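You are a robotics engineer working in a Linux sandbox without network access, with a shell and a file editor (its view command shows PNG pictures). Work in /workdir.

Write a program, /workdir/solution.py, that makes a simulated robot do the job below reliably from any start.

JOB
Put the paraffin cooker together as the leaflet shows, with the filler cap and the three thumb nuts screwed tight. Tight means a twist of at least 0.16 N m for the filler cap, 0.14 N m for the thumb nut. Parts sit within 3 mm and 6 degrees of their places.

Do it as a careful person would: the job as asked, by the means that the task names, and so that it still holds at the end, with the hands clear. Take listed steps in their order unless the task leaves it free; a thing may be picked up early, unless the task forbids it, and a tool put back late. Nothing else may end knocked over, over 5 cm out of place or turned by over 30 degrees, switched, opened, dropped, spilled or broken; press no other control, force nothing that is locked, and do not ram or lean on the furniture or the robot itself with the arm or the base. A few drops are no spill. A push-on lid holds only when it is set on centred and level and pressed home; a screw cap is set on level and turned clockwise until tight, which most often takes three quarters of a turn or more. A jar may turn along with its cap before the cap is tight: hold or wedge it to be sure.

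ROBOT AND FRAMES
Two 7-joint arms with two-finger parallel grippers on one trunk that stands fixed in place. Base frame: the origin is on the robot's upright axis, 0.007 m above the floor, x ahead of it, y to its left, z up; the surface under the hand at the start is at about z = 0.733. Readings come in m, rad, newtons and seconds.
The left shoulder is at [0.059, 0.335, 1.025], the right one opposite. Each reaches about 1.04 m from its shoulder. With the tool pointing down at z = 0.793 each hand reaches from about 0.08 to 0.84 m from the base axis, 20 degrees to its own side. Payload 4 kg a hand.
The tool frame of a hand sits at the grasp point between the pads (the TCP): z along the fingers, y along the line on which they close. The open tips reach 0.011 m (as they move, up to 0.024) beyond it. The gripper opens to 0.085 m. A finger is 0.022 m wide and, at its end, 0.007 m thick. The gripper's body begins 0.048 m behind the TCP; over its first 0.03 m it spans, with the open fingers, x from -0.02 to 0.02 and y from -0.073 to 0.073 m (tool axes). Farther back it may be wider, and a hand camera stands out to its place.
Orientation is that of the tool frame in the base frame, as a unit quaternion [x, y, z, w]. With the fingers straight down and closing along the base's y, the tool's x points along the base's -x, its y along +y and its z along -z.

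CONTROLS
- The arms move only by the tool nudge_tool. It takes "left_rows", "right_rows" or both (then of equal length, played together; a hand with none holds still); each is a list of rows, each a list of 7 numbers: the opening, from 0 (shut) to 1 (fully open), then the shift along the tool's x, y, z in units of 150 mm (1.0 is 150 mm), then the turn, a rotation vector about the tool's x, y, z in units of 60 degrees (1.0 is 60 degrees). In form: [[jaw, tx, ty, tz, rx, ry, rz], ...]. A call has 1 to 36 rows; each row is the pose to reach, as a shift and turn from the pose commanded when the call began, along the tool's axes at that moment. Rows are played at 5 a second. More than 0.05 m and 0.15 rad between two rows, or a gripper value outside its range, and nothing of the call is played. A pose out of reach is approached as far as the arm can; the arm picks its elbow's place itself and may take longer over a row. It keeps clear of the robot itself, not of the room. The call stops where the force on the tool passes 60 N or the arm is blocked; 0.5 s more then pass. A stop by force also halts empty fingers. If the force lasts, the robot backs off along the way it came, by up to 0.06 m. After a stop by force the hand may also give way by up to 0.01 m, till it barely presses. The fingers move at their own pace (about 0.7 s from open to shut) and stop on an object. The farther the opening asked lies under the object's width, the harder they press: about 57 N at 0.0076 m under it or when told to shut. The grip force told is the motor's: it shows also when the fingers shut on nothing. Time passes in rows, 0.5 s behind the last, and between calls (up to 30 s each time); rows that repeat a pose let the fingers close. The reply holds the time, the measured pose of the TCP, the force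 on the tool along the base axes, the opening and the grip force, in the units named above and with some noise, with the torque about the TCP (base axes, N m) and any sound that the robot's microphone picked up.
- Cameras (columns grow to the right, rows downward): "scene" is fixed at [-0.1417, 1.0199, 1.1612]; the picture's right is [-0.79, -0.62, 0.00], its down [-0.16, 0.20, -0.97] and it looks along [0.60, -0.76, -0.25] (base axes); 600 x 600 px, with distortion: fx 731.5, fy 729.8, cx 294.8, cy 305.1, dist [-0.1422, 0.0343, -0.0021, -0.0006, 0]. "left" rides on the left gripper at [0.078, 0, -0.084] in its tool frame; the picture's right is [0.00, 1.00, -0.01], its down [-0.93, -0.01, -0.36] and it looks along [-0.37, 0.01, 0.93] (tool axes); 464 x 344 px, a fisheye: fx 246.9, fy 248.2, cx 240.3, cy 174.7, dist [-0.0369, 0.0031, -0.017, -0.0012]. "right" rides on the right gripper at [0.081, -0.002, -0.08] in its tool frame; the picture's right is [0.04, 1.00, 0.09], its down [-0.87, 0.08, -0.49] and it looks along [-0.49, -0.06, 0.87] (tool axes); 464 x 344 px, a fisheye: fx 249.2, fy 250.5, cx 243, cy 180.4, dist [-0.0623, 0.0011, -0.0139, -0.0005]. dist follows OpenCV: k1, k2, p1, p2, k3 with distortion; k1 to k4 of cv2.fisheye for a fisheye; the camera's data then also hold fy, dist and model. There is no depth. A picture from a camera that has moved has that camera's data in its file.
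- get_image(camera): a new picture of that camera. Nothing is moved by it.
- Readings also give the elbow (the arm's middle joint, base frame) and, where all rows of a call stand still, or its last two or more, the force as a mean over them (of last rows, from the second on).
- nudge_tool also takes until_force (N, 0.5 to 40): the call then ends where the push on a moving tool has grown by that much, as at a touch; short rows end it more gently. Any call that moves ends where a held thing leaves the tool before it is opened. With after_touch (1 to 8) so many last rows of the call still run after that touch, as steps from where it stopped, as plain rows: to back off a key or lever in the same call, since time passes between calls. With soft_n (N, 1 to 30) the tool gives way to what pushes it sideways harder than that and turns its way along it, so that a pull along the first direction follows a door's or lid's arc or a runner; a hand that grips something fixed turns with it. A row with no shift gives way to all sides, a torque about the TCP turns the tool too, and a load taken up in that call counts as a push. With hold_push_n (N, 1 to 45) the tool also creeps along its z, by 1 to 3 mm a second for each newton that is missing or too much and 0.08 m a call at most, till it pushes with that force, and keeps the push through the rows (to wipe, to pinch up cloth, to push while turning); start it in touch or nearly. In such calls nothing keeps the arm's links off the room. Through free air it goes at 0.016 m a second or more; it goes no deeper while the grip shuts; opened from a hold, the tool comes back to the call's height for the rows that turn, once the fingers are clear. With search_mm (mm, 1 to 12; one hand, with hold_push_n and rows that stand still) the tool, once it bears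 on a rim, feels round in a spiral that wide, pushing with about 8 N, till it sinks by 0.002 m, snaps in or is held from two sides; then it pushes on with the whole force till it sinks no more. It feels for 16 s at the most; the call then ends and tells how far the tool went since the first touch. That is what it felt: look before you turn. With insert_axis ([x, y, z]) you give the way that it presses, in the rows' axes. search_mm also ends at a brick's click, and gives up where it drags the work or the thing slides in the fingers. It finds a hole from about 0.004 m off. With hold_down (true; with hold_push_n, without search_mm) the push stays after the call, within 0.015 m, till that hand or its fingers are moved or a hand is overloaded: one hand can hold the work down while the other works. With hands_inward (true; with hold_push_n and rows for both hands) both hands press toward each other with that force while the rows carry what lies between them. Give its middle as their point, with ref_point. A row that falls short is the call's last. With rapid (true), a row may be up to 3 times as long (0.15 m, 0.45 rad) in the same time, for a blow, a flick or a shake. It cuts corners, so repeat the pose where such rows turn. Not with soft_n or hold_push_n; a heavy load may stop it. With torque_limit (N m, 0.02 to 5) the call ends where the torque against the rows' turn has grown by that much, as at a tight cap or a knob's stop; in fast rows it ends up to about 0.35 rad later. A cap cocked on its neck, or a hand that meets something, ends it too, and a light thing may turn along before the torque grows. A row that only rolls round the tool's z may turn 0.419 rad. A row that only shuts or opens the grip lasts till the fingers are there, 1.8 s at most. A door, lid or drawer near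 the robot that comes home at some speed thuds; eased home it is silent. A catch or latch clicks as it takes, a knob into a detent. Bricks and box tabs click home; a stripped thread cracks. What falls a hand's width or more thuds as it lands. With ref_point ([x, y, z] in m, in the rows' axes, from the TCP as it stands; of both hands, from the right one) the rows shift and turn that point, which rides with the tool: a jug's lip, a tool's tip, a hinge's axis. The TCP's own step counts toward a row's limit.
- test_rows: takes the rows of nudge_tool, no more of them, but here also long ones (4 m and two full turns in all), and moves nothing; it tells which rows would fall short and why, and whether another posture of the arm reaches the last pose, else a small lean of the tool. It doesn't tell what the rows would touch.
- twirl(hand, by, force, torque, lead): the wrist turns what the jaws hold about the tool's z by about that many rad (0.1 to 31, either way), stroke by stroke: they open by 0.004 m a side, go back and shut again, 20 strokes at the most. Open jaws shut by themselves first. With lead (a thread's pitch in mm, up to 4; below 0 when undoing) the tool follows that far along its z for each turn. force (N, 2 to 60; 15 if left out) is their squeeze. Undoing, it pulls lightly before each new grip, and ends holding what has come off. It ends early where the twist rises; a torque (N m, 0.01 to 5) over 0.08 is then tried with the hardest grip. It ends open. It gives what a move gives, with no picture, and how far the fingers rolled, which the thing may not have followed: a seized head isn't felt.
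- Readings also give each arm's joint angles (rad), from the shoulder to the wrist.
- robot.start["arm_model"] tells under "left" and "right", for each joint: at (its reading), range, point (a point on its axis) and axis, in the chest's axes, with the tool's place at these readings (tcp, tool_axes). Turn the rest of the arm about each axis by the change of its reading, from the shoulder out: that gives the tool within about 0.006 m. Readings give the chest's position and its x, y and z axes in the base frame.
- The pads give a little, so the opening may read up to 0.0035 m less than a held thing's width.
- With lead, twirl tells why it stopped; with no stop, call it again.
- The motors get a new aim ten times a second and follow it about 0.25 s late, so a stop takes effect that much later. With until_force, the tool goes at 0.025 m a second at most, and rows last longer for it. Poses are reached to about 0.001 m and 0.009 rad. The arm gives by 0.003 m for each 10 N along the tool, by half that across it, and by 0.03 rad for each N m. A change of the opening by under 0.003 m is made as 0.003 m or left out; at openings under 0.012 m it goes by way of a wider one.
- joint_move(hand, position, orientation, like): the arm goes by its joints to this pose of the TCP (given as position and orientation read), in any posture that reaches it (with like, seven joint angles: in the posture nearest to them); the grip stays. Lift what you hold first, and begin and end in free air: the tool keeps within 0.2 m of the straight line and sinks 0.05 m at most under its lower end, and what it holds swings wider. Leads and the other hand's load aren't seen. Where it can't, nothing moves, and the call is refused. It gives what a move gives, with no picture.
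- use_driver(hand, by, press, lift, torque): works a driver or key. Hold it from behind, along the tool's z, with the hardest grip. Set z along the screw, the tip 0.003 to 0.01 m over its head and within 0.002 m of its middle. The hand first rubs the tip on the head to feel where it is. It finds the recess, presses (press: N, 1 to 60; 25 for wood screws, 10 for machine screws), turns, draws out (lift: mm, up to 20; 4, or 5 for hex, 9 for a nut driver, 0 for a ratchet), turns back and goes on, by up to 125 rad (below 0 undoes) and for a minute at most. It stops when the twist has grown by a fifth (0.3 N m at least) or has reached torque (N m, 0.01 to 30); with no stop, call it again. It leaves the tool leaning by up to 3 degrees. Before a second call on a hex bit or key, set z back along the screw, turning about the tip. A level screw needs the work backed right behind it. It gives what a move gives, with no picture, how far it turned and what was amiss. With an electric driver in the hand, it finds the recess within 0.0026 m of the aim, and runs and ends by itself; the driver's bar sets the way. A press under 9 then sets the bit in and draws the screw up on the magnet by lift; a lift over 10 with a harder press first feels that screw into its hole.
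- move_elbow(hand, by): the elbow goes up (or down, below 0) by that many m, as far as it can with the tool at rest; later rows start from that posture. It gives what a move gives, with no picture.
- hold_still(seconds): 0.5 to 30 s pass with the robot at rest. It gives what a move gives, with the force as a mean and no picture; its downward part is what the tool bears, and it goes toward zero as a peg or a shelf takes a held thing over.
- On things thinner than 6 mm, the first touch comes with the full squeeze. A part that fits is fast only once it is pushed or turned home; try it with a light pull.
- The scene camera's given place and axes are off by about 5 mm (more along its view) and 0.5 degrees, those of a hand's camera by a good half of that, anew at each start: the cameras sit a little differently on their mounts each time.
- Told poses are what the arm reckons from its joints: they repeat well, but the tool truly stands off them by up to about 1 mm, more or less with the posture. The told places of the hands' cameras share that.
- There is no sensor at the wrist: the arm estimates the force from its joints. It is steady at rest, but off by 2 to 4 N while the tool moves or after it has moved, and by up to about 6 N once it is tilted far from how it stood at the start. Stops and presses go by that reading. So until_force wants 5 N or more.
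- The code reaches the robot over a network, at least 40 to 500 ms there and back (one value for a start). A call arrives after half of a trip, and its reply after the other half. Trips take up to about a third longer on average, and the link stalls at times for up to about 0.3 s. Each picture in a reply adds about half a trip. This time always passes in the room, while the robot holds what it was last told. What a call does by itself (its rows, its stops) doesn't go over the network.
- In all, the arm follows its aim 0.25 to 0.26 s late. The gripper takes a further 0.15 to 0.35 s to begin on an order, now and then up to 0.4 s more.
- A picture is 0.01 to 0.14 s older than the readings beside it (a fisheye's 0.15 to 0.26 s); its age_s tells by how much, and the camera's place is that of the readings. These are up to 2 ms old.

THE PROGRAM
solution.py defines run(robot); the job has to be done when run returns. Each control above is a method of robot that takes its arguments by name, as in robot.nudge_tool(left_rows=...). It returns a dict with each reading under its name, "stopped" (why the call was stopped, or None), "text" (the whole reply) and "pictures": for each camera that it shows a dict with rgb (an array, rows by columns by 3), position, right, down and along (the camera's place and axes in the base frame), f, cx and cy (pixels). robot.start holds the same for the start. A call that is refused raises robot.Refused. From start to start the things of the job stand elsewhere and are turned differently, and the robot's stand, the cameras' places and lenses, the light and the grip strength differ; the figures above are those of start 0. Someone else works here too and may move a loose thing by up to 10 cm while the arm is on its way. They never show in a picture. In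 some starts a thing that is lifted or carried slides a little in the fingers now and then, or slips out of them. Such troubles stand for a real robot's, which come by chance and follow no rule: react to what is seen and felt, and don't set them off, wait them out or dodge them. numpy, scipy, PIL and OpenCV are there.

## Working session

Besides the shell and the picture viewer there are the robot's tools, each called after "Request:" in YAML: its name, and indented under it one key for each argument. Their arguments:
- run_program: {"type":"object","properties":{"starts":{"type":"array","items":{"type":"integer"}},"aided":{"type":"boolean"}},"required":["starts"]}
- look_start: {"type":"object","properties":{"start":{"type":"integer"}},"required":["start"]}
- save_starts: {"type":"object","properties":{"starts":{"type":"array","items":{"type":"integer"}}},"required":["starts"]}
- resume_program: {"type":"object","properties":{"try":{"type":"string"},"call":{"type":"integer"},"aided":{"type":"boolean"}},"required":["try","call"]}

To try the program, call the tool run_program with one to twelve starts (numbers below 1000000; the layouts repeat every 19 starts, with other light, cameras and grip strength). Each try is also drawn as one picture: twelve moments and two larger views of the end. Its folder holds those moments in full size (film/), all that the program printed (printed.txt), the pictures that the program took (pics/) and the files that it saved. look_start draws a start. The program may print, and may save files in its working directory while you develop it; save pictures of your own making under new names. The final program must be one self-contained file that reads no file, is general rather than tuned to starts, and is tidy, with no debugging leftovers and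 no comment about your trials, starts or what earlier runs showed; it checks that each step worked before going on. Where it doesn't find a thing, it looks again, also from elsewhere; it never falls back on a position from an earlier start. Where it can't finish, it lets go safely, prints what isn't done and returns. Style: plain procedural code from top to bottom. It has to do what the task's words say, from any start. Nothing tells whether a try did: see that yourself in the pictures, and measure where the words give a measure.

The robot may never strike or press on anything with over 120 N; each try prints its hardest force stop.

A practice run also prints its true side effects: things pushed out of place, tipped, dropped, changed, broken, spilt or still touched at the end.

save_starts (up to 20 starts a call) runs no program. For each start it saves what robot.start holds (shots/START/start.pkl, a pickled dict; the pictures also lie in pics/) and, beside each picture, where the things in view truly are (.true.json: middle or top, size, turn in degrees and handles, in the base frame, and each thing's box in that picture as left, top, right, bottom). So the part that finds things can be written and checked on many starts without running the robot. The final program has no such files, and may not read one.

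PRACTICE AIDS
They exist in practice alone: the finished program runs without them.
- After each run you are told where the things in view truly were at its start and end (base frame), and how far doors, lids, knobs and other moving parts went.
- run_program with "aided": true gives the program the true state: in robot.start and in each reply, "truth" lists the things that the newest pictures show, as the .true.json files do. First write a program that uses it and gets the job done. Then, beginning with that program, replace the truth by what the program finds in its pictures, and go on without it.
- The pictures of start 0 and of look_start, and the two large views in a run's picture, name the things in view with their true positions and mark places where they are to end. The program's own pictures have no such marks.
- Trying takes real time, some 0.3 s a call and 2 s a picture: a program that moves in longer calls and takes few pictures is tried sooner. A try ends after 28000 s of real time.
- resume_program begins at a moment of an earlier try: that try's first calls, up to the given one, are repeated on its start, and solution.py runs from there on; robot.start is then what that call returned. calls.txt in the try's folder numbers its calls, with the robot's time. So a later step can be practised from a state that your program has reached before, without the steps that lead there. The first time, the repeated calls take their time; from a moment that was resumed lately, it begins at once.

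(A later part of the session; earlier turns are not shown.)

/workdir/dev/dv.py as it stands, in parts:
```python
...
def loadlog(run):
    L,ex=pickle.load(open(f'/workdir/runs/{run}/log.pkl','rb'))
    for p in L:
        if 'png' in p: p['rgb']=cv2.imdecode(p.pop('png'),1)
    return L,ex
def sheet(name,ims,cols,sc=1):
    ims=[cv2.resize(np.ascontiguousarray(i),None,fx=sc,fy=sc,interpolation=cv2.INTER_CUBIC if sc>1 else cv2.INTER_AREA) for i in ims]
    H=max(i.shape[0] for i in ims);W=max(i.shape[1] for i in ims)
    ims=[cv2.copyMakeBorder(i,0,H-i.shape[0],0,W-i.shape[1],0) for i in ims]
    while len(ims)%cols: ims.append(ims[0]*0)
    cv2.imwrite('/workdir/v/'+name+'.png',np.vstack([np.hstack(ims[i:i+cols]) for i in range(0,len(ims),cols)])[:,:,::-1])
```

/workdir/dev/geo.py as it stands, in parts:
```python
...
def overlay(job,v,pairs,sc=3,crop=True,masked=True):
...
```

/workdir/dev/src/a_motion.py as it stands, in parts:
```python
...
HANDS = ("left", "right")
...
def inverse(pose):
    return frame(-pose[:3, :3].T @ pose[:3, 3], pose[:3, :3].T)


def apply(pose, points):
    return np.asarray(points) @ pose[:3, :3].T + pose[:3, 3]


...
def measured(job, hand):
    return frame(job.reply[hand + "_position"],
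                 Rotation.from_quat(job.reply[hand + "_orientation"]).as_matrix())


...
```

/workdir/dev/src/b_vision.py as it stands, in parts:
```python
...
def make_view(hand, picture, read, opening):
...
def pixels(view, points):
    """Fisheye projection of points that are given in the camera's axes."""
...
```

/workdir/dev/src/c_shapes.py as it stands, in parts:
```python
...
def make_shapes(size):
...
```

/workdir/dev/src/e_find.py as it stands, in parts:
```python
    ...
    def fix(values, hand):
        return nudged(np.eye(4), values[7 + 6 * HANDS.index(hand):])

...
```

```bash
cd /workdir/dev; cat src/g_work.py; cat logger.py t_nonut.py t_full.py dv.py geo.py state.py
```

```text
# ---------------------------------------------------------------- handling parts

def pick(job, hand, part, grip):
    """Looks at a loose part from close by, takes it in this grip and lifts it."""
    park(job, OTHER[hand])
    job.jaw[hand] = width(job, part.kind) + PICK_GAP
    tool = part.pose @ grip
    aside = (middle(job, part) - (tool @ job.mount[hand])[:3, 3]) * (1, 1, 0)
    stations = [shifted(tool, by + 0.02 * UP) for by in (aside, 0)]
    views = [look_from(job, hand, pose) for pose in stations if strain(job, hand, shifted(pose, 0.09 * UP)) < np.inf]
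    see_loose(job, part, views)
    for up in (0.012, 0):
        if not move(job, hand, shifted(part.pose @ grip, up * UP), step=0.005, rest=2 * (up == 0), until_force=10):
            raise Trouble(f"the fingers met something beside the {part.kind}")
    views.append(snapshot(job, hand))
    see_loose(job, part, views)
    close_on(job, hand, width(job, part.kind), part.kind)
    job.loose = [other for other in job.loose if other is not part]
    job.held[hand], part.home = part, part.pose
    part.pose = inverse(tool_at(job, views[-1])) @ part.pose
    part.pose[1, 3] = inverse(grip)[1, 3]
    rise(job, hand, 0.025, step=0.01)
    see_held(job, hand, snapshot(job, hand))


def release(job, hand):
    part, job.held[hand] = job.held[hand], None
    set_jaw(job, hand, release_width(job, part.kind))
    return part


def lower(job, hand, goal):
    """Lowers the tool toward the goal till it bears on something. Tells how far above the goal that is."""
    above = (measured(job, hand) - goal)[2, 3]
    for up in [up for up in (0.03, 0.012) if up < above - 0.012] + [-0.005]:
        if not move(job, hand, shifted(goal, up * UP), step=0.005 if up > 0 else 0.002, until_force=7):
            break
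    return (measured(job, hand) - goal)[2, 3]


def put(job, hand, step):
    """Carries the held part over its seat, lines it up by sight and lowers it in."""
    part = job.held[hand]

    def choices():
        return releases(job, part.kind, inverse(part.pose), job.tank @ step.seat)

    for offset in ((0, 0, 0), (0, 0, 0), (1, 0, 0), (-1, 0, 0), (0, 1, 0), (0, -1, 0)):
        cost = costs(job, [shifted(pose, 0.004 * UP) for pose in choices()], release_width(job, part.kind),
                     obstacles(job), step.drop - 0.01)[HANDS.index(hand)]
        if cost.min() == np.inf:
            break
        best = cost.argmin()
        view = look_from(job, hand, shifted(choices()[best], (step.mouth + 0.02) * UP))
        see_held(job, hand, view)
        if see_tank(job, hand, [view]):
            move(job, hand, shifted(choices()[best], (step.mouth + 0.012) * UP), step=0.015, rest=2)
            view = snapshot(job, hand)
            see_held(job, hand, view)
        if not see_tank(job, hand, [view]):
            score, pose = search_tank(job, look_at_tank(job, hand), [job.table])
            job.tank = pose if score > LEAST_SUPPORT["tank"] else job.tank
            continue
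        goal = choices()[best] @ frame(0.0012 * np.array(offset))
        for up in (0.008, 0.005, 0.003):
            move(job, hand, shifted(goal, (step.mouth + up) * UP))
        above = lower(job, hand, goal)
        if above > SEATED_WITHIN:
            above = lower(job, hand, goal)
        if above < SEATED_WITHIN:
            release(job, hand).pose = step.seat
            job.fitted.append(part)
            return
        rise(job, hand, step.mouth + 0.012 - above)
    raise Trouble(f"the {part.kind} does not go into its place")


def check_seat(job, hand, part):
    """Looks whether a part that was put in sits in its place."""
    views = [look_from(job, hand, shifted(measured(job, hand), 0.03 * UP))]
    here = measured(job, hand)
    views.append(look_from(job, hand, min((here @ spun(roll) for roll in (-1.2, 1.2)),
                                          key=lambda pose: strain(job, hand, pose))))
    see_tank(job, hand, views)
    others = [placed_shape(job.shapes[other.kind], other.pose) for other in job.fitted if other is not part]
    blockers = placed_shape(joined([job.shapes["tank"]] + others), job.tank).solids
    locate(job, views, job.shapes[part.kind], job.tank @ part.pose,
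           (0.002, 0.002, 0.003, 0.03, 0.03, 0.02 * (part.kind == "stand")), (6, 4, 3, 2, 1.5), blockers)


def close_on(job, hand, grasp, name):
    if abs(set_jaw(job, hand, 0) - grasp) > 0.003:
        raise Trouble(f"the fingers did not close on the {name}")


def reach_cooker(job, hand, grip, away):
    """Brings the open hand to a grip that is given in the tank's axes, by sight, from this far away."""
    travel(job, hand, shifted(job.tank @ grip, away))
    for share, step in ((1, 0.015), (0, 0.005)):
        if not see_tank(job, hand, [snapshot(job, hand)]):
            raise Trouble("the tank is no longer where it was")
        if not move(job, hand, shifted(job.tank @ grip, share * away), step, rest=2, until_force=12):
            raise Trouble("the fingers met something on the cooker")


def turn_tank(job, angle):
    _, hand, grip, grasp = plan_turning(job, angle)
    park(job, OTHER[hand])
    job.jaw[hand] = grasp + STROKE_GAP
    reach_cooker(job, hand, grip, 0.04 * UP)
    close_on(job, hand, grasp, "cooker")
    grip = inverse(job.tank) @ measured(job, hand)
    play(job, hand, [job.tank @ spun(part) @ grip for part in np.linspace(0, angle, int(abs(angle) / 0.07))])
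    job.tank = job.tank @ spun(bearing((inverse(job.tank) @ measured(job, hand) @ inverse(grip))[:3, 0]))
    set_jaw(job, hand, grasp + STROKE_GAP)
    if not see_tank(job, hand, [look_from(job, hand, measured(job, hand))]):
        raise Trouble("the tank did not turn as it should")


def arranged(job, planner):
    """The planner's plan, after turning the tank if that makes the work much easier."""
    plan, tank = planner(), job.tank
    best = plan[0], 0
    for angle in np.radians((30, -30, 60, -60, 90, -90, 120, -120)):
        cost = 3 + abs(angle) / 2
        if cost + 3 < best[0] and plan_turning(job, angle)[0] < np.inf:
            job.tank = tank @ spun(angle)
            best = min(best, (cost + planner()[0], angle), key=lambda option: option[0])
            job.tank = tank
    if best[1]:
        turn_tank(job, best[1])
        plan = planner()
    return plan


def screw(job, part):
    """Turns a cap or nut down with one hand, stroke by stroke, while the other holds the cooker."""
    lead, needed = THREADS[part.kind]
    seat = shifted(part.pose, -job.size * lead * needed * UP)
    cost, *plan = arranged(job, lambda: plan_screwing(job, part, seat))
    if cost == np.inf:
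        raise Trouble(f"the hands have no room to screw the {part.kind} on")
    hand, grips, hold, opening = plan
    holder, wide = OTHER[hand], width(job, part.kind) + STROKE_GAP
    park(job, hand)
    job.jaw[holder] = opening
    reach_cooker(job, holder, hold, (drawn_back(job.tank @ hold) - job.tank @ hold)[:3, 3])
    close_on(job, holder, opening - PICK_GAP, "cooker")
    job.jaw[hand] = wide
    reach_cooker(job, hand, grips[0], 0.025 * UP)
    poses, turned, stiff = list(job.tank @ grips), 0.0, 0
    while stiff < 3 and turned < 1.5 * needed + 8:
        close_on(job, hand, width(job, part.kind), part.kind)
        play(job, hand, poses[:0:-3][::-1], rapid=True, torque_limit=TWIST)
        reached = int(np.argmin([difference(measured(job, hand), pose)[1] for pose in poses]))
        stiff = stiff + 1 if "torque" in (job.reply["stopped"] or "") and reached < 12 else 0
        turned += 0.1 * reached
        job.jaw[hand] = wide
        play(job, hand, [measured(job, hand)] + poses[:reached:3][::-1], rapid=True)
    part.pose = seat
    rise(job, hand, 0.03)
    set_jaw(job, holder, opening)
    move(job, holder, drawn_back(measured(job, holder)), step=0.02)
    park(job, holder)
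    check_seat(job, hand, part)
    print(part.kind, "turned", round(turned, 1), "stiff", stiff)


# ---------------------------------------------------------------- the job

# In the leaflet's order: the part, its places on the tank, and the heights of its seat and of the way in (mm).
LEAFLET = (("cap", [(NECK_CIRCLE, 0)], 63.3, 72.2), ("wick", TUBES, 63.0, TUBE_TOP),
           ("narrow sleeve", [(0, 0)], TANK_TOP, 102.0), ("wide sleeve", [(0, 0)], TANK_TOP, 141.5),
           ("chimney", [(0, 0)], TANK_TOP, 141.5), ("spreader", [(0, 0)], 133.7, 141.5),
           ("spacer", RODS, TANK_TOP, ROD_TOP), ("stand", [(0, 0)], 148.2, ROD_TOP), ("nut", RODS, 162.2, ROD_TOP))
# The lead (m a radian) and the turn (rad) that about takes a thread home.
THREADS = {"cap": (0.00052, 4.5), "nut": (0.000145, 45.0)}
SEATED_WITHIN, TWIST, ATTEMPTS = 0.004, 0.35, 3


def make_steps(job):
    unit = job.size / 1000
    return [SimpleNamespace(kind=kind, seat=frame(unit * np.array([x, y, z])), mouth=unit * (mouth - z),
                            drop=unit * (max(mouth + 40, ROD_TOP + 30) - z))
            for kind, places, z, mouth in LEAFLET for x, y in places]


def let_go(job):
    """Puts back what the hands hold and draws them away."""
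    for hand in HANDS:
        part = job.held[hand]
        if part:
            poses = [part.home @ spun(spin) @ inverse(part.pose) for spin in spins(part.kind)]
            goal = poses[costs(job, [shifted(pose, 0.004 * UP) for pose in poses], release_width(job, part.kind),
                               obstacles(job), 0.1)[HANDS.index(hand)].argmin()]
            travel(job, hand, goal)
            lower(job, hand, goal)
            release(job, hand).pose = part.home
            job.loose.append(part)
        elif job.jaw[hand] == 0:
            set_jaw(job, hand, job.reply[hand + "_opening"] + STROKE_GAP)
            if measured(job, hand)[2, 2] > -0.65:
                move(job, hand, drawn_back(measured(job, hand)), step=0.02)
    for hand in sorted(HANDS, key=lambda hand: -measured(job, hand)[2, 3]):
        park(job, hand)


def fit_part(job, step):
    """Brings a part of the step's kind to its seat."""
    parts = [part for part in job.loose if part.kind == step.kind]
    if not parts:
        raise Trouble(f"no {step.kind} is to be seen")
    cost, *plan = arranged(job, lambda: cheapest(
        plan_transfer(job, part, shifted(job.tank @ step.seat, 0.003 * UP), step.drop) for part in parts))
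    if cost == np.inf:
        raise Trouble(f"no hand gets at the {step.kind}")
    hand, part, grip = plan
    pick(job, hand, part, grip)
    put(job, hand, step)
    check_seat(job, hand, part)


def persist(job, action, *arguments):
    """Does a thing; after trouble it lets go, looks at everything anew and tries again."""
    for attempt in range(ATTEMPTS):
        try:
            if attempt:
                let_go(job)
                take_stock(job)
            return action(job, *arguments)
        except (Trouble, job.robot.Refused) as trouble:
            print(f"Trouble: {trouble}.")
    raise Trouble("trying again did not help")


def new_job(robot):
    start = robot.start
    return SimpleNamespace(
        robot=robot, reply=start, size=1.0, shapes=make_shapes(1.0), table=np.mean(TABLE_LEVELS), calibrated=False,
        tank=frame(), loose=[], fitted=[], clutter=np.zeros((0, 3)), mount={},
        fix={hand: np.eye(4) for hand in HANDS}, held={hand: None for hand in HANDS},
        jaw={hand: start[hand + "_opening"] for hand in HANDS},
        shoulder={hand: np.add(start["chest position"], start["arm_model"][hand]["point"][1]) for hand in HANDS})


def assemble(job):
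    for step in make_steps(job)[len(job.fitted):]:
        persist(job, fit_part, step)
        if step.kind in THREADS:
            persist(job, screw, job.fitted[-1])


def run(robot):
    job = new_job(robot)
    try:
        for hand in HANDS:
            rise(job, hand, 1.1 - measured(job, hand)[2, 3], step=0.04)
            unwind(job, hand)
        take_stock(job)
        assemble(job)
    except (Trouble, robot.Refused) as trouble:
        print(f"Stopped: {trouble}. Not done:", ", ".join(step.kind for step in make_steps(job)[len(job.fitted):]))
    let_go(job)


# ---- dev logging
import pickle as _pk, time as _tm, sys as _sys, traceback as _tb
np.set_printoptions(precision=4,suppress=True,linewidth=200)
T0=_tm.time(); LOG=[]; CALLS=[0]; STATES={}; JOB=[]; TRUTH=[]
OUT=open('dbg.txt','w')
def dbg(*a): print(*a,file=OUT,flush=True)
def six(T): return np.r_[T[:3,3]*1e3,np.degrees(Rotation.from_matrix(T[:3,:3]).as_rotvec())].round(1)
def dif(A,B): return ' '.join('%.1f'%x for x in np.r_[(A-B)[:3,3]*1e3,np.degrees(Rotation.from_matrix(A[:3,:3]@B[:3,:3].T).as_rotvec())]).replace('-0.0','0').replace(' 0.0',' 0').join('[]')
def stack():
    f=_sys._getframe(2); n=[]
    while f:
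        if f.f_globals is globals() and f.f_code.co_name[0] not in '_<': n.append(f.f_code.co_name)
        f=f.f_back
    return n
def state(job,full=False): return _pk.dumps({k:v for k,v in vars(job).items() if k not in('robot','reply','shapes') and (full or k!='clutter')})
class _Robot:
    def __init__(s,r): s.r=r; s.start=r.start; s.Refused=r.Refused
    def __getattr__(s,n):
        def _f(**k):
            try: r=getattr(s.r,n)(**k)
            except s.Refused as e: dbg('REFUSED',n,e,stack()); raise
            CALLS[0]+=1
            if r.get('truth') and (not TRUTH or TRUTH[-1][2]!=r['truth']): TRUTH.append((CALLS[0],len(LOG),r['truth']))
            return r
        return _f
def snapshot(job,h):
    rep=job.robot.get_image(camera=h); pic=rep['pictures'][h]
    q=dict(pic); q.pop('rgb'); q['png']=cv2.imencode('.png',pic['rgb'])[1]
    q.update(tag='/'.join(stack()[:3]),hand=h,tools={k:measured(job,k) for k in HANDS},openings={k:job.reply[k+'_opening'] for k in HANDS},clock=job.reply['clock'],state=state(job),call=CALLS[0])
    LOG.append(q)
    v=make_view(h,pic,measured(job,h),job.reply[h+'_opening']); v.n=len(LOG)-1
    return v
def extra(r):
    return {k:str(v).replace('stopped in ','')[:100] for k,v in r.items() if not (k in('text','pictures','truth','clock','arm_model') or k.startswith(('left_','right_','chest','stopped in')) or 'allow a turn' in k or v is None)}
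def st(job,h,tag='',*more):
    r=job.reply
    dbg(f"   #{CALLS[0]} {tag} {h[0]} t{r['clock']:.0f} W{_tm.time()-T0:.0f} p",r[h+'_position'],'F',r[h+'_ft_force'],'Tz',r[h+'_ft_torque'][2],'w',r[h+'_opening'],*more,extra(r) or '')
def _wrap(name):
    def _deco(f):
        g=globals()[name]; globals()[name]=lambda *a,**k: f(g,*a,**k)
    return _deco
@_wrap('play')
def _p(g,job,hand,poses,**k):
    ok=None
    try: ok=g(job,hand,poses,**k); return ok
    finally:
        s=stack()
        if not ok or 'survey' not in s: st(job,hand,'/'.join([n for n in s if n!='move'][:2]),'e',((measured(job,hand)-poses[-1])[:3,3]*1e3).round(1),'' if ok else 'SHORT')
        if ok is False and not job.reply['stopped']: dbg(job.reply['text'][-300:],job.reply[hand+'_joint angles'],dif(measured(job,hand),poses[-1]))
@_wrap('locate')
def _l(g,job,views,shape,guess,*a):
    pose,m=g(job,views,shape,guess,*a); s=stack()
    if s[0].startswith(('see_','check')): dbg('  ',s[0],shape.name,[v.n for v in views],dif(pose,guess),'%.2f'%support(m),[round(support([k]),2) for k in m],[len(k.points) if k else 0 for k in m])
    return pose,m
@_wrap('see_held')
def _h(g,job,hand,view,*a):
    part=job.held[hand]; before=part.pose.copy(); t=_tm.time()
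    try: return g(job,hand,view,*a)
    finally:
        back=inverse(job.mount[hand]@job.fix[hand]); big=difference(part.pose,before)
        dbg('   see_held',part.kind,view.n,dif(part.pose,before),*['%.2f'%support([match_edges(job,view,job.shapes[part.kind],back@p,2.0)]) for p in (before,part.pose)],'%.1fs'%(_tm.time()-t),'SLID' if big[0]>0.002 else '')
@_wrap('take_stock')
def _t(g,job):
    dbg('== take_stock',CALLS[0],len(LOG)); old=list(job.loose); tank=job.tank
    g(job); dbg('   tank',six(job.tank),dif(job.tank,tank),'size %.3f'%job.size,[six(f) for f in job.fix.values()],'MISSING' if any(missing(job,k) for k in COUNTS) else '',[k for k in COUNTS if missing(job,k)])
    for p in job.loose:
        if not any(q.kind==p.kind and difference(p.pose,q.pose)[0]<0.005 for q in old): dbg('     ',p.kind,six(p.pose),'%.2f'%p.score)
def _noted(name):
    @_wrap(name)
    def _f(g,job,*a):
        if name in('fit_part','screw','let_go'): STATES[CALLS[0]]=state(job,True)
        dbg('==',name,CALLS[0],len(LOG),*[getattr(x,'kind',None) or (x if isinstance(x,(str,float)) else 'lean %.2f'%np.arccos(-x[2,2]*.9999999) if isinstance(x,np.ndarray) and x.shape==(4,4) else '') for x in a])
        try: return g(job,*a)
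        except Trouble as e: dbg('TROUBLE in',name,e); raise
for _n in ('fit_part','pick','put','screw','turn_tank','let_go'): _noted(_n)
@_wrap('new_job')
def _j(g,robot): JOB.append(g(robot)); return JOB[0]
def _guard(g,robot):
    try: g(_Robot(robot))
    except BaseException: dbg(_tb.format_exc()); raise
    finally:
        STATES[CALLS[0]]=state(JOB[0],True); dbg('END',_tm.time()-T0); _pk.dump((LOG,dict(states=STATES,truth=TRUTH)),open('log.pkl','wb'))
@_wrap('screw')
def _s(g,job,part):
    if part.kind=='cap': g(job,part)
_wrap('run')(_guard)
_wrap('run')(_guard)
import pickle,cv2,numpy as np,glob,sys,os
np.set_printoptions(precision=4,suppress=True,linewidth=200)
def lib(parts='abcdefg'):
    g={}
    for f in sorted(glob.glob('/workdir/dev/src/*.py')):
        if os.path.basename(f)[0] in parts: exec(compile(open(f).read(),f,'exec'),g)
    return g
def loadlog(run):
    L,ex=pickle.load(open(f'/workdir/runs/{run}/log.pkl','rb'))
    for p in L:
        if 'png' in p: p['rgb']=cv2.imdecode(p.pop('png'),1)
    return L,ex
def sheet(name,ims,cols,sc=1):
    ims=[cv2.resize(np.ascontiguousarray(i),None,fx=sc,fy=sc,interpolation=cv2.INTER_CUBIC if sc>1 else cv2.INTER_AREA) for i in ims]
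    H=max(i.shape[0] for i in ims);W=max(i.shape[1] for i in ims)
    ims=[cv2.copyMakeBorder(i,0,H-i.shape[0],0,W-i.shape[1],0) for i in ims]
    while len(ims)%cols: ims.append(ims[0]*0)
    cv2.imwrite('/workdir/v/'+name+'.png',np.vstack([np.hstack(ims[i:i+cols]) for i in range(0,len(ims),cols)])[:,:,::-1])
from dv import *
from types import SimpleNamespace as NS
G=lib(); globals().update(G)
def mkjob(L):
    job=NS(mount={},fix={h:np.eye(4) for h in HANDS})
    for h in HANDS:
        Ms=[inverse(p['tools'][h])@frame(p['position'],np.array([p['right'],p['down'],p['along']]).T) for p in L if p['hand']==h]
        job.mount[h]=frame(np.median([m[:3,3] for m in Ms],0),Rotation.from_matrix([m[:3,:3] for m in Ms]).mean().as_matrix()) if Ms else np.eye(4)
    job.views=[]
    for p in L:
        v=make_view(p['hand'],p,p['tools'][p['hand']],p['openings'][p['hand']]); v.tag=p['tag']; v.tools=p['tools']; v.rgb=p['rgb']; v.info=p.get('info'); job.views.append(v)
    return job
def mk(name,rings=(),walls=(),solids=(),lines=()):
    return NS(name=name,rings=np.array(rings,float).reshape(-1,4)/1e3,walls=np.array(walls,float).reshape(-1,5)/1e3,solids=np.array(solids,float).reshape(-1,6)/1e3,lines=np.array(lines,float).reshape(-1,2,3)/1e3)
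def one(s,kind,i):
    d=dict(name=s.name,rings=[],walls=[],lines=[],solids=s.solids); d[kind]=[getattr(s,kind)[i]]; return NS(**d)
def bundle(items,P,free,spans):
    """items: (job,view,shapefn(P),placefn(P),keys); P dict; free: dict name->sigma"""
    names=list(free); P0=dict(P)
    for span in spans:
        J=[];o=[];w=[]
        for job,v,sf,pf,keys in items:
            keys=[k for k in keys if k in free]
            s=sf(P);T=pf(P)
            pert=[(sf(Q),pf(Q)) for Q in ({**P,k:P[k]+free[k]*1e-3} for k in keys)]
            for kind in('rings','walls','lines'):
                for i,a in enumerate(getattr(s,kind)):
                    try: m=match_edges(job,v,one(s,kind,i),T,span,masked=s.name!='pads')
                    except ValueError: m=None
                    if not m: continue
                    j=np.zeros((len(m.points),len(names)),'f4')
                    for k,(s2,T2) in zip(keys,pert):
                        b=getattr(s2,kind)[i];p=m.points.copy()
                        if kind=='lines':
                            t=np.linalg.norm(p-a[0],axis=1)/norm(a[1]-a[0]); p=b[0]+np.outer(t,b[1]-b[0])
                        else:
                            p[:,:2]=b[:2]+(p[:,:2]-a[:2])*b[2]/a[2]
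                            if kind=='rings': p[:,2]=b[3]
                        j[:,names.index(k)]=((pixels(v,apply(T2,p))-m.places)*m.normals).sum(1)*1e3
                    J.append(j);o.append(m.offsets);w.append(m.sharp)
        J=np.concatenate(J);o=np.concatenate(o);w=np.concatenate(w)
        x=np.array([(P[k]-P0[k])/free[k] for k in names]);st=0*x
        for wd in(1,.6,.4,.4):
            W=w**2/(1+((o-J@st)/(wd*span))**2)**2; JW=J.T*W
            st=np.linalg.solve(JW@J+np.eye(len(x)),JW@o-x)
        for k,d in zip(names,st): P[k]+=d*free[k]
    print('n',len(o),'med res',np.median(np.abs(o-J@st)[w>0.5]))
    return P
def overlay(job,v,pairs,sc=3,crop=True,masked=True):
    im=cv2.resize(v.rgb,None,fx=sc,fy=sc,interpolation=cv2.INTER_CUBIC);A=[]
    for s,T in pairs:
        m=match_edges(job,v,s,T,2,masked=masked and s.name!='pads')
        if not m: continue
        for p,o,sh in zip((m.places+0.5)*sc-0.5,m.offsets,m.sharp):
            cv2.circle(im,(int(p[0]*16),int(p[1]*16)),10,(0,80,255) if abs(o)<1 and sh>0.4 else (255,0,0),-1,cv2.LINE_AA,4);A.append(p)
    if crop and A:
        A=np.array(A);lo=np.maximum(A.min(0)-10*sc,0).astype(int);hi=(A.max(0)+10*sc).astype(int);im=im[lo[1]:hi[1],lo[0]:hi[0]]
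    return im
def fixof(P,pre): return frame([P[pre+k] for k in 'xyz'],turn([P[pre+k] for k in 'abc']))
import sys,pickle,base64,zlib
L,ex=pickle.load(open(f'/workdir/runs/{sys.argv[1]}/log.pkl','rb'))
print('import base64,zlib\nSTATE=_pk.loads(zlib.decompress(base64.b64decode(%r)))'%base64.b64encode(zlib.compress(pickle.dumps(ex))))
```

```bash
cd /workdir/runs; ls -d 015*; for s in 015*; do echo "== $s"; grep -nE "TROUBLE|SLID|REFUSED|END|turn_tank [0-9]|MISSING" $s/dbg.txt | cut -c1-170 | head -24; done
```

```text
015_start38
015_start39
015_start42
015_start43
015_start44
015_start48
015_start49
015_start50
015_start51
015_start52
015_start53
015_start54
== 015_start38
44:   see_held cap 46 [-1.1 0 2.4 0 1.9 0] 0.61 0.65 0.0s SLID
110:   see_held wick 59 [1.5 -0.7 -2.7 0.8 -0.8 -0.2] 0.40 0.47 0.4s SLID
113:   see_held wick 60 [6.0 0.2 0.8 0.5 9.0 0.6] 0.31 0.38 0.3s SLID
125:   see_held wick 62 [-3.0 -0.5 2.2 -0.1 -1.8 0.3] 0.23 0.37 0.4s SLID
128:   see_held wick 63 [-4.2 0.4 -2.1 -0.3 -8.3 0.4] 0.29 0.41 0.4s SLID
180:   see_held wick 78 [5.9 0.3 0.8 0.5 8.7 0.6] 0.22 0.37 0.4s SLID
183:   see_held wick 79 [9.9 -0.3 -8.2 1.0 3.6 -0.5] 0.22 0.31 0.4s SLID
195:   see_held wick 81 [9.5 -0.1 -4.8 0.1 8.3 0.5] 0.22 0.31 0.4s SLID
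205:TROUBLE in put the wick does not sit in the fingers as it should
206:TROUBLE in fit_part the wick does not sit in the fingers as it should
216:TROUBLE in let_go the left arm did not get where it should
226:TROUBLE in let_go the left arm did not get where it should
236:TROUBLE in let_go the left arm did not get where it should
257:END 698.2534046173096
== 015_start39
503:   see_held nut 171 [-1.6 -0.1 1.6 0 -1.0 0] 0.63 0.72 0.0s SLID
576:END 1291.6418585777283
== 015_start42
59:== turn_tank 117 50 -1.0471975511965976
220:   see_held wick 90 [-8.8 0.3 -0.5 -0.3 -9.7 0.1] 0.33 0.44 0.4s SLID
308:   see_held wick 111 [-4.2 -0.2 0.6 -0.7 -5.6 0.3] 0.31 0.43 0.3s SLID
363:   see_held wide sleeve 126 [-0.7 5.5 -1.8 -4.2 -0.2 -1.4] 0.28 0.66 0.0s SLID
392:   see_held chimney 134 [-0.3 2.4 -0.2 -1.6 -0.1 -0.6] 0.50 0.68 0.0s SLID
395:   see_held chimney 135 [-8.9 -1.8 -0.5 1.1 -4.2 1.8] 0.11 0.57 0.7s SLID
635:TROUBLE in put the nut slipped out of the fingers
636:TROUBLE in fit_part the nut slipped out of the fingers
674:END 1535.4687161445618
== 015_start43
44:   see_held cap 46 [1.3 0 -2.3 0 -0.6 0] 0.60 0.60 0.0s SLID
59:== turn_tank 117 50 1.0471975511965976
122:   see_held wick 63 [6.9 0 0.3 0.6 9.1 0.6] 0.19 0.34 0.4s SLID
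125:   see_held wick 64 [-8.7 0.4 2.9 -0.3 -9.1 0.2] 0.25 0.32 0.4s SLID
234:   see_held wick 96 [2.1 -0.1 0.2 0 2.1 0] 0.24 0.37 0.4s SLID
262:   see_held wick 104 [-1.1 0 4.5 -0.9 -7.1 0.1] 0.30 0.47 1.0s SLID
313:   see_held wide sleeve 118 [-0.3 3.1 -1.2 -2.4 -0.2 -0.9] 0.38 0.66 0.0s SLID
342:   see_held chimney 126 [-2.0 -0.1 -0.2 0.5 0 -0.6] 0.33 0.73 0.0s SLID
399:   see_held spacer 142 [3.2 -0.1 1.7 0 2.3 0] 0.34 0.37 0.3s SLID
402:   see_held spacer 143 [-3.7 -0.1 -1.3 0 -2.4 0] 0.18 0.34 0.3s SLID
428:   see_held spacer 150 [-2.5 -0.1 -0.9 0 -2.1 0] 0.22 0.41 0.3s SLID
431:   see_held spacer 151 [2.6 -0.4 1.2 0.2 2.0 0.1] 0.26 0.42 0.3s SLID
586:END 1319.8832113742828
== 015_start44
38:TROUBLE in pick the fingers met something beside the cap
39:TROUBLE in fit_part the fingers met something beside the cap
51:TROUBLE in pick the fingers met something beside the cap
52:TROUBLE in fit_part the fingers met something beside the cap
85:== turn_tank 281 126 -2.0943951023931953
96:TROUBLE in turn_tank the tank did not turn as it should
97:TROUBLE in screw the tank did not turn as it should
103:== turn_tank 367 165 -1.5707963267948966
114:TROUBLE in turn_tank the tank did not turn as it should
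115:TROUBLE in screw the tank did not turn as it should
122:== turn_tank 453 204 -1.0471975511965976
134:TROUBLE in turn_tank the tank did not turn as it should
135:TROUBLE in screw the tank did not turn as it should
138:END 1089.3077964782715
== 015_start48
41:   see_held cap 45 [-1.0 0 1.8 0 2.6 0] 0.43 0.79 0.0s SLID
163:   see_held wick 75 [1.1 0.6 -1.8 -1.3 -1.4 -0.2] 0.27 0.48 0.4s SLID
246:   see_held wick 99 [1.0 0.7 -2.7 -1.3 -1.6 -0.2] 0.33 0.44 0.4s SLID
302:   see_held wide sleeve 115 [-0.6 4.7 -4.0 -3.9 0.4 -1.2] 0.22 0.61 0.0s SLID
332:   see_held chimney 123 [1.0 3.2 -2.6 -2.2 -0.4 -0.9] 0.17 0.74 0.0s SLID
614:END 1338.8596045970917
== 015_start49
20:END 406.1431565284729
== 015_start50
142:   see_held wick 69 [3.7 0 -6.7 0.9 -4.4 -0.5] 0.28 0.36 1.0s SLID
151:   see_held wick 70 [2.6 0 -1.2 0 3.7 0] 0.15 0.31 0.5s SLID
154:   see_held wick 71 [2.6 0.1 -0.3 -0.1 3.2 0] 0.32 0.29 0.5s SLID
163:   see_held wick 72 [3.8 0.1 -1.8 0 4.4 0] 0.15 0.31 0.4s SLID
166:   see_held wick 73 [1.4 0.1 -1.7 -0.1 3.5 0] 0.32 0.34 0.4s SLID
174:TROUBLE in put the wick does not go into its place
175:TROUBLE in fit_part the wick does not go into its place
184:   tank [ 555.1  155.4  745.6    0.    -0.  -162.6] [0 -0.2 0 0 0 0.1] size 1.012 [array([-0.5, -0.1,  3.9, -0.2, -0. ,  0.2]), array([-0.4, -4.3, -0.6, -0.2,  0. ,  
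229:   see_held wick 171 [4.8 0.1 0.9 0.5 7.0 0.6] 0.26 0.37 0.4s SLID
238:   see_held wick 172 [-3.3 -0.4 -7.6 0.5 -13.6 -0.1] 0.18 0.42 0.4s SLID
250:   see_held wick 174 [2.6 0 -0.3 0 3.7 0] 0.18 0.32 0.4s SLID
265:   see_held wick 177 [0.7 -0.6 3.3 0.1 -10.2 -0.2] 0.26 0.41 0.4s SLID
297:TROUBLE in put the wick does not go into its place
298:TROUBLE in fit_part the wick does not go into its place
307:   tank [ 555.   155.   745.9    0.    -0.  -162.8] [0.1 -0.4 0.1 0 0 0] size 1.012 [array([-0.5, -0.1,  3.9, -0.2, -0. ,  0.2]), array([-0.4, -4.3, -0.6, -0.2,  0. ,
364:TROUBLE in fit_part no wick is to be seen
368:   tank [ 555.1  155.1  745.7    0.    -0.  -162.6] [0.2 -0.2 0.1 0 0 0.2] size 1.012 [array([-0.5, -0.1,  3.9, -0.2, -0. ,  0.2]), array([-0.4, -4.3, -0.6, -0.2,  0.
370:TROUBLE in fit_part no wick is to be seen
374:   tank [ 555.2  155.   745.9    0.    -0.  -162.6] [0.1 -0.1 0.2 0 0 0] size 1.012 [array([-0.5, -0.1,  3.9, -0.2, -0. ,  0.2]), array([-0.4, -4.3, -0.6, -0.2,  0. ,
376:TROUBLE in fit_part no wick is to be seen
379:END 2155.183007001877
== 015_start51
46:   see_held cap 47 [1.0 -0.1 -2.2 0 -3.4 0] 0.41 0.55 0.3s SLID
58:== turn_tank 115 50 -1.5707963267948966
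69:TROUBLE in turn_tank the tank did not turn as it should
70:TROUBLE in screw the tank did not turn as it should
76:== turn_tank 201 89 -1.5707963267948966
88:TROUBLE in turn_tank the tank did not turn as it should
89:TROUBLE in screw the tank did not turn as it should
95:== turn_tank 289 128 -1.0471975511965976
107:TROUBLE in turn_tank the tank did not turn as it should
108:TROUBLE in screw the tank did not turn as it should
111:END 748.3867402076721
== 015_start52
59:== turn_tank 117 50 0.5235987755982988
71:TROUBLE in turn_tank the tank did not turn as it should
72:TROUBLE in screw the tank did not turn as it should
133:   see_held wick 99 [3.0 0.4 -4.5 -0.5 -0.5 0.1] 0.25 0.34 0.5s SLID
148:   see_held wick 102 [10.5 0 -4.7 0.1 10.6 0.5] 0.30 0.40 0.4s SLID
157:   see_held wick 103 [-9.7 -0.2 4.6 0.4 -7.9 -0.4] 0.24 0.35 0.4s SLID
238:   see_held wick 124 [0.5 -0.7 -2.3 1.5 -1.0 -1.0] 0.21 0.38 0.4s SLID
402:   see_held chimney 170 [-0.6 -3.3 -1.2 2.4 -0.4 0.8] 0.32 0.63 0.0s SLID
545:   see_held stand 210 [-3.1 0.2 9.1 0 -8.8 -0.2] 0.13 0.69 1.7s SLID
548:   see_held stand 211 [-1.4 -0.1 3.3 -0.1 -3.9 0] 0.26 0.67 0.0s SLID
647:END 1503.14306640625
== 015_start53
59:== turn_tank 117 50 1.0471975511965976
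305:TROUBLE in pick the wide sleeve is no longer where it was
306:TROUBLE in fit_part the wide sleeve is no longer where it was
354:   see_held chimney 165 [1.5 3.2 5.4 -2.2 0.8 0.3] 0.12 0.64 0.0s SLID
383:TROUBLE in put the spreader slipped out of the fingers
384:TROUBLE in fit_part the spreader slipped out of the fingers
618:END 1522.3713438510895
== 015_start54
39:TROUBLE in pick the cap is no longer where it was
40:TROUBLE in fit_part the cap is no longer where it was
59:   see_held cap 85 [-6.7 0.6 2.8 -0.3 -13.3 -0.7] 0.47 0.60 0.3s SLID
172:   see_held wick 110 [3.1 -0.4 2.0 -0.1 5.3 -0.2] 0.26 0.43 0.4s SLID
181:   see_held wick 111 [6.8 0 0 0.6 8.7 0.6] 0.25 0.37 0.4s SLID
233:   see_held wick 126 [5.1 -0.3 -8.7 1.1 -2.9 -0.4] 0.36 0.44 0.3s SLID
251:   see_held wick 130 [0.2 -0.1 7.2 -0.7 -9.2 0.5] 0.29 0.36 0.5s SLID
275:   see_held wick 134 [3.1 0.6 -4.8 -1.2 2.2 -0.1] 0.28 0.39 0.3s SLID
284:   see_held wick 135 [-12.6 -0.2 -10.5 -0.5 -13.5 -0.6] 0.10 0.38 0.3s SLID
299:   see_held wick 138 [4.4 -0.1 -3.4 -0.7 6.9 0.5] 0.20 0.39 0.5s SLID
307:TROUBLE in put the wick does not go into its place
308:TROUBLE in fit_part the wick does not go into its place
317:   tank [ 656.9   22.8  742.7   -0.    -0.  -108.1] [0.2 0.2 -0.1 0 0 0.2] size 1.037 [array([-2.3, -0.2, -0.4, -0.1,  0.1, -0.1]), array([ 4.2,  0.4, -0.9, -0.5,  0.
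334:   see_held wick 228 [2.1 0.2 0.3 0 2.9 0] 0.31 0.35 0.4s SLID
361:   see_held wick 236 [7.4 0.7 -2.1 -0.8 6.9 -0.4] 0.27 0.36 0.4s SLID
370:   see_held wick 237 [-7.2 -0.5 2.9 0.8 -6.1 0.8] 0.28 0.36 0.4s SLID
385:TROUBLE in fit_part no wick is to be seen
389:   tank [ 657.7   23.5  742.8   -0.    -0.  -104.4] [0.2 0.2 0.3 0 0 0.5] size 1.037 [array([-2.3, -0.2, -0.4, -0.1,  0.1, -0.1]), array([ 4.2,  0.4, -0.9, -0.5,  0. 
391:TROUBLE in fit_part no wick is to be seen
395:   tank [ 657.6   23.4  742.8   -0.    -0.  -104.4] [-0.2 -0.1 0 0 0 -0.1] size 1.037 [array([-2.3, -0.2, -0.4, -0.1,  0.1, -0.1]), array([ 4.2,  0.4, -0.9, -0.5,  0.
397:TROUBLE in fit_part no wick is to be seen
400:END 1922.6903517246246
```

```bash
cd /workdir/dev; cat > lg.py <<'EOF'
from geo import *
class Run:
    def __init__(s,run):
        s.L,s.ex=loadlog(run); s.run=run
    def job(s,i=None,call=None):
        d=pickle.loads(s.L[i]['state'] if call is None else s.ex['states'][call]); job=NS(**d); job.shapes=make_shapes(job.size)
        if not hasattr(job,'clutter'):
            ks=[k for k in s.ex['states'] if k<=s.L[i]['call']]
            job.clutter=pickle.loads(s.ex['states'][max(ks)])['clutter'] if ks else np.zeros((0,3))
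        p=s.L[i] if call is None else [p for p in s.L if p['call']<=call][-1]
        job.reply={}
        for h in HANDS:
            job.reply[h+'_position']=p['tools'][h][:3,3]; job.reply[h+'_orientation']=Rotation.from_matrix(p['tools'][h][:3,:3]).as_quat(); job.reply[h+'_opening']=p['openings'][h]
        return job
    def view(s,i):
        p=s.L[i]; v=make_view(p['hand'],p,p['tools'][p['hand']],p['openings'][p['hand']]); v.tag=p['tag']; v.tools=p['tools']; v.rgb=p['rgb']; v.n=i; return v
    def truth(s,i):
        c=s.L[i]['call']; t=[t for t in s.ex['truth'] if t[0]<=c]; return t[-1][2] if t else []
def label(im,t):
    im=np.ascontiguousarray(im); cv2.putText(im,str(t),(3,14),0,0.5,(255,255,0),1,cv2.LINE_AA); return im
def six(T): return np.r_[T[:3,3]*1e3,np.degrees(Rotation.from_matrix(T[:3,:3]).as_rotvec())].round(1)
def dif(A,B): return np.r_[(A-B)[:3,3]*1e3,np.degrees(Rotation.from_matrix(A[:3,:3]@B[:3,:3].T).as_rotvec())].round(1)
EOF
cat > s1.py <<'EOF'
from lg import *
R=Run(sys.argv[1]); ims=[]
for i in map(int,sys.argv[2:]):
    v=R.view(i); job=R.job(min(i+1,len(R.L)-1)); h=v.hand; part=job.held[h] or R.job(i).held[h]
    back=inverse(job.mount[h]@job.fix[h])
    c=pixels(v,apply(back,[0,0,0.022])).astype(int)
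    im=overlay(job,v,[(job.shapes[part.kind],back@part.pose)] if part else [],sc=4,crop=False)
    ims.append(label(im[(c[1]-45)*4:(c[1]+40)*4,(c[0]-40)*4:(c[0]+40)*4],f'{i} {v.tag[:18]}'))
sheet('a',ims,4)
EOF
OMP_NUM_THREADS=1 python s1.py 015_start38 57 58 59 60 61 62 63 77 78 79 80 82; sed -n 100,135p ../runs/015_start38/dbg.txt | cut -c1-200
```

```text
== fit_part 161 56 wick
== pick 161 56 right wick lean 0.30
   #162 travel/look_from r t341 W528 p [0.6258, -0.2941, 0.8211] F [-2.1, 0.7, 1.1] Tz -0.04 w 0.0255 e [-0.5 -0.1 -0.1]  
   #164 travel/look_from r t343 W531 p [0.6542, -0.3273, 0.8182] F [-1.6, 0.4, 0.4] Tz 0.0 w 0.0255 e [-0.1 -0.3 -0.4]  
   see_loose wick [56, 57] [0.1 -0.3 1.2 0 0 0] 0.53 [0.55, 0.47] [49, 64]
   #166 pick/fit_part r t345 W533 p [0.6544, -0.3272, 0.7937] F [-1.1, 0.4, 0.0] Tz -0.01 w 0.0255 e [-0.   0.1  0.5]  
   #167 pick/fit_part r t346 W534 p [0.6545, -0.3277, 0.7806] F [-0.4, 1.0, -1.0] Tz -0.03 w 0.0255 e [ 0.1 -0.4 -0.6]  
   see_loose wick [56, 57, 58] [0 -0.1 -0.1 0 0 0] 0.52 [0.54, 0.47, 0.5] [48, 64, 83]
   #169 set_jaw/close_on r t348 W537 p [0.6546, -0.3277, 0.7808] F [-0.5, 0.9, -0.9] Tz -0.02 w 0.0119 e [0.1 0.  0.2]  
   #170 rise/pick r t350 W538 p [0.6546, -0.3277, 0.806] F [0.1, -1.1, 0.7] Tz 0.02 w 0.0119 e [0.  0.  0.2]  
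   see_held wick 59 [1.5 -0.7 -2.7 0.8 -0.8 -0.2] 0.40 0.47 0.4s SLID
== put 171 60 right wick
   #172 travel/look_from r t356 W547 p [0.6598, 0.0144, 0.8723] F [-2.5, 1.0, 0.9] Tz -0.16 w 0.0119 e [-0.4  0.1 -0.1]  
   see_held wick 60 [6.0 0.2 0.8 0.5 9.0 0.6] 0.31 0.38 0.3s SLID
   see_tank tank [60] [-0.2 0.2 0.6 0 0 0] 0.78 [0.78] [877]
   #174 put/fit_part r t357 W551 p [0.6597, 0.0156, 0.8658] F [-2.4, 1.0, 1.1] Tz -0.02 w 0.0116 e [-0.1  0.2  0.4]  
   see_held wick 61 [0.0 0 0 0 0 0] 0.22 0.22 0.3s 
   see_tank tank [61] [0.1 0 0.7 0 0 0.1] 0.78 [0.78] [950]
   #176 put/fit_part r t359 W553 p [0.6607, 0.0148, 0.8621] F [-2.3, -0.8, 1.3] Tz -0.03 w 0.0116 e [ 0.7 -0.6  0.6]  
   #177 put/fit_part r t360 W555 p [0.6594, 0.0157, 0.859] F [-2.2, -0.6, 2.5] Tz -0.06 w 0.0116 e [-0.6  0.3  0.5]  
   #178 put/fit_part r t360 W556 p [0.6601, 0.0156, 0.8589] F [-3.8, 0.0, 6.1] Tz -0.02 w 0.0116 e [0.1 0.2 2.4]  
   #179 lower/put r t362 W558 p [0.6604, 0.0158, 0.8589] F [-2.6, -0.2, 2.4] Tz -0.03 w 0.0116 e [ 0.4  0.4 26.8] SHORT {'stopped': 'row 4 (right hand): the force on the tool changed by as much as was
   #180 lower/put r t363 W560 p [0.6602, 0.0156, 0.8589] F [-2.3, -0.4, 1.8] Tz 0.01 w 0.0116 e [ 0.2  0.2 26.8] SHORT {'stopped': 'row 4 (right hand): the force on the tool changed by as much as was 
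   #181 rise/put r t364 W562 p [0.6605, 0.015, 0.8649] F [-2.0, -0.2, 1.2] Tz -0.06 w 0.0116 e [ 0.3 -0.6 -0.6]  
   #182 travel/look_from r t367 W564 p [0.6589, 0.0172, 0.8742] F [-0.8, -2.9, 0.8] Tz -0.09 w 0.0116 e [0.1 0.2 0.7]  
   see_held wick 62 [-3.0 -0.5 2.2 -0.1 -1.8 0.3] 0.23 0.37 0.4s SLID
   see_tank tank [62] [0.0 0 0 0 0 0] 0.78 [0.78] [885]
   #184 put/fit_part r t368 W567 p [0.66, 0.0172, 0.8672] F [-3.0, -0.6, 1.3] Tz -0.08 w 0.0116 e [-0.1 -0.1 -0.1]  
   see_held wick 63 [-4.2 0.4 -2.1 -0.3 -8.3 0.4] 0.29 0.41 0.4s SLID
   see_tank tank [63] [0.1 0.1 0.3 0 0 0] 0.78 [0.78] [860]
   #186 put/fit_part r t370 W570 p [0.6591, 0.0164, 0.8629] F [-4.7, 0.0, 1.3] Tz -0.19 w 0.0116 e [ 0.5 -0.2  1. ]  
   #187 put/fit_part r t371 W571 p [0.6582, 0.016, 0.8574] F [-3.4, 0.0, 0.1] Tz -0.14 w 0.0116 e [-0.4 -0.6 -1.5]  
   #188 put/fit_part r t372 W572 p [0.6586, 0.0168, 0.8571] F [-2.6, 0.7, 0.0] Tz -0.2 w 0.0116 e [-0.   0.2  0.2]  
   #189 lower/put r t375 W577 p [0.6591, 0.0174, 0.8408] F [-0.9, -0.8, 1.4] Tz -0.08 w 0.0116 e [0.5 0.8 8.3] SHORT {'stopped': 'row 13 (right hand): the force on the tool changed by as much as was a
   #190 set_jaw/release r t376 W578 p [0.6591, 0.0175, 0.8408] F [-0.7, -0.4, 0.6] Tz -0.09 w 0.0184 e [0.  0.1 0. ]  
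   #191 travel/look_from r t378 W580 p [0.6586, 0.0167, 0.8786] F [-2.0, -0.3, 1.1] Tz -0.18 w 0.0184 e [-0.5 -0.8 -0.2]  
```

View /workdir/v/a.png

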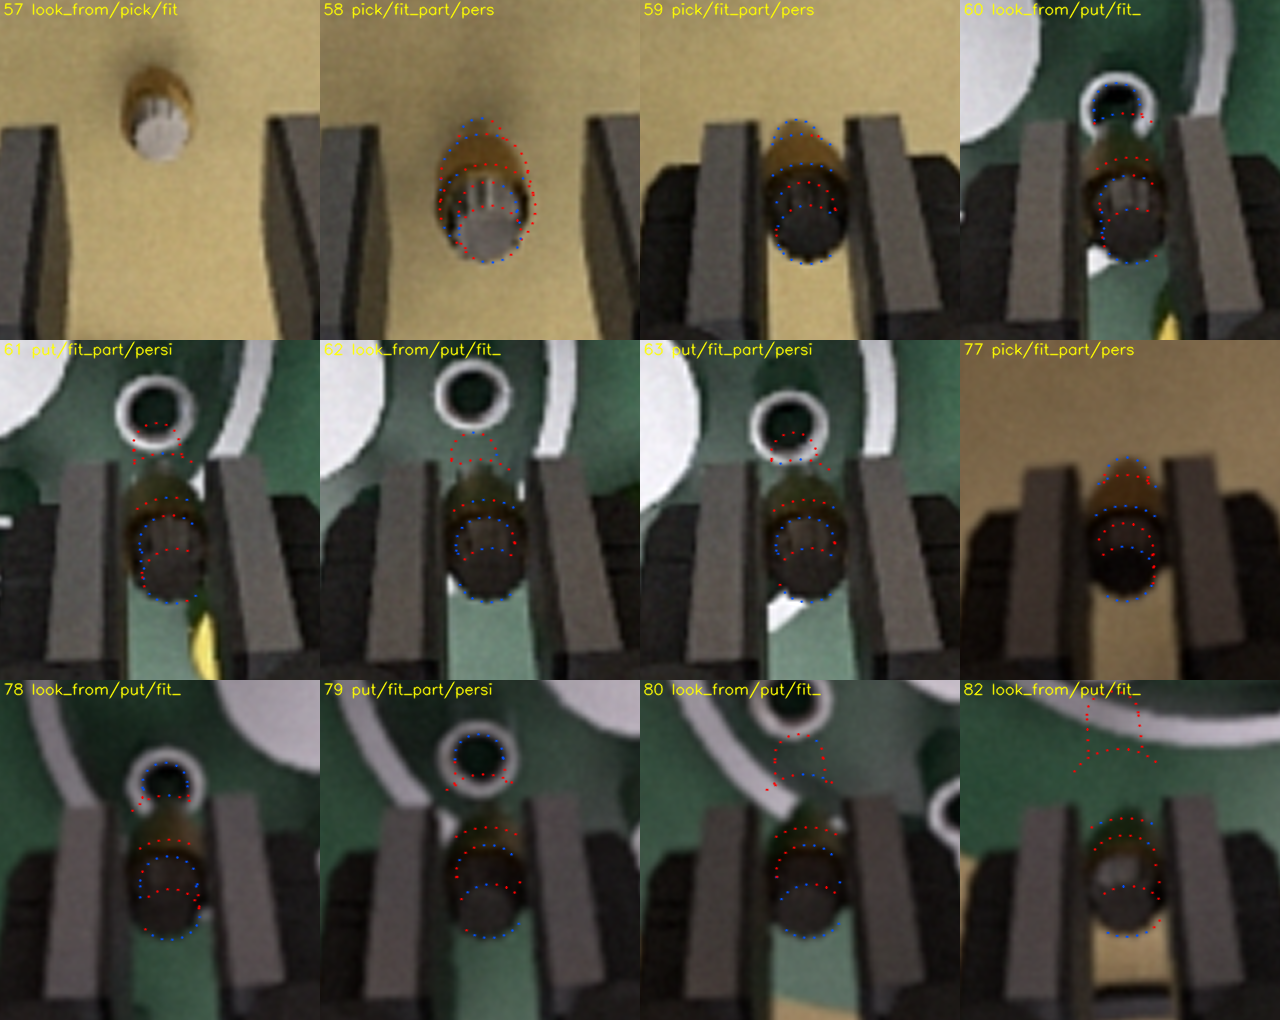

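```bash
cd /workdir/dev; cat > s2.py <<'EOF'
from lg import *
R=Run('015_start42')
print(len(R.ex['truth'])); 
for t in R.truth(90)[:16]: print(t)
EOF
OMP_NUM_THREADS=1 python s2.py | cut -c1-220
```

```text
236
{'name': 'paraffin cooker tank', 'centre': [0.714, 0.067, 0.817], 'size': [0.214, 0.214, 0.171], 'yaw': -147.0, 'tilt': 0, 'foot_top_z': [0.731, 0.903]}
{'name': 'wick', 'centre': [0.717, 0.029, 0.815], 'size': [0.013, 0.013, 0.041], 'yaw': 44.0, 'tilt': 0, 'foot_top_z': [0.795, 0.836]}
{'name': 'wick', 'centre': [0.749, 0.054, 0.844], 'size': [0.013, 0.013, 0.041], 'yaw': 158.0, 'tilt': 0, 'foot_top_z': [0.824, 0.865]}
{'name': 'wick', 'centre': [0.68, 0.084, 0.815], 'size': [0.013, 0.013, 0.041], 'yaw': -125.0, 'tilt': 0, 'foot_top_z': [0.795, 0.836]}
{'name': 'wick', 'centre': [0.687, -0.067, 0.752], 'size': [0.013, 0.013, 0.041], 'yaw': 72.0, 'tilt': 0, 'foot_top_z': [0.731, 0.772]}
{'name': 'wick', 'centre': [0.683, 0.046, 0.815], 'size': [0.013, 0.013, 0.041], 'yaw': 37.0, 'tilt': 0, 'foot_top_z': [0.795, 0.836]}
{'name': 'wick', 'centre': [0.634, -0.274, 0.752], 'size': [0.013, 0.013, 0.041], 'yaw': 98.0, 'tilt': 0, 'foot_top_z': [0.731, 0.772]}
{'name': 'narrow burner sleeve', 'centre': [0.537, 0.029, 0.773], 'size': [0.053, 0.053, 0.083], 'yaw': 96.0, 'tilt': 0, 'foot_top_z': [0.732, 0.814]}
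{'name': 'wide burner sleeve', 'centre': [0.818, -0.163, 0.773], 'size': [0.099, 0.099, 0.083], 'yaw': 127.0, 'tilt': 0, 'foot_top_z': [0.732, 0.814]}
{'name': 'cooker chimney', 'centre': [0.826, -0.392, 0.774], 'size': [0.124, 0.124, 0.086], 'yaw': -137.0, 'tilt': 0, 'foot_top_z': [0.731, 0.817]}
{'name': 'flame spreader', 'centre': [0.703, -0.356, 0.744], 'size': [0.06, 0.06, 0.025], 'yaw': -143.0, 'tilt': 0, 'foot_top_z': [0.731, 0.757]}
{'name': 'pot stand', 'centre': [0.648, 0.466, 0.746], 'size': [0.172, 0.19, 0.028], 'yaw': -156.0, 'tilt': 0, 'foot_top_z': [0.731, 0.76]}
{'name': 'spacer', 'centre': [0.5, 0.408, 0.788], 'size': [0.013, 0.013, 0.089], 'yaw': -129.0, 'tilt': 0, 'foot_top_z': [0.743, 0.833]}
{'name': 'spacer', 'centre': [0.5, 0.371, 0.788], 'size': [0.013, 0.013, 0.089], 'yaw': -33.0, 'tilt': 0, 'foot_top_z': [0.743, 0.833]}
{'name': 'spacer', 'centre': [0.509, 0.316, 0.788], 'size': [0.013, 0.013, 0.089], 'yaw': -118.0, 'tilt': 0, 'foot_top_z': [0.743, 0.833]}
{'name': 'filler cap', 'centre': [0.667, 0.139, 0.8], 'size': [0.029, 0.029, 0.016], 'yaw': 127.0, 'tilt': 0, 'foot_top_z': [0.792, 0.808]}
```

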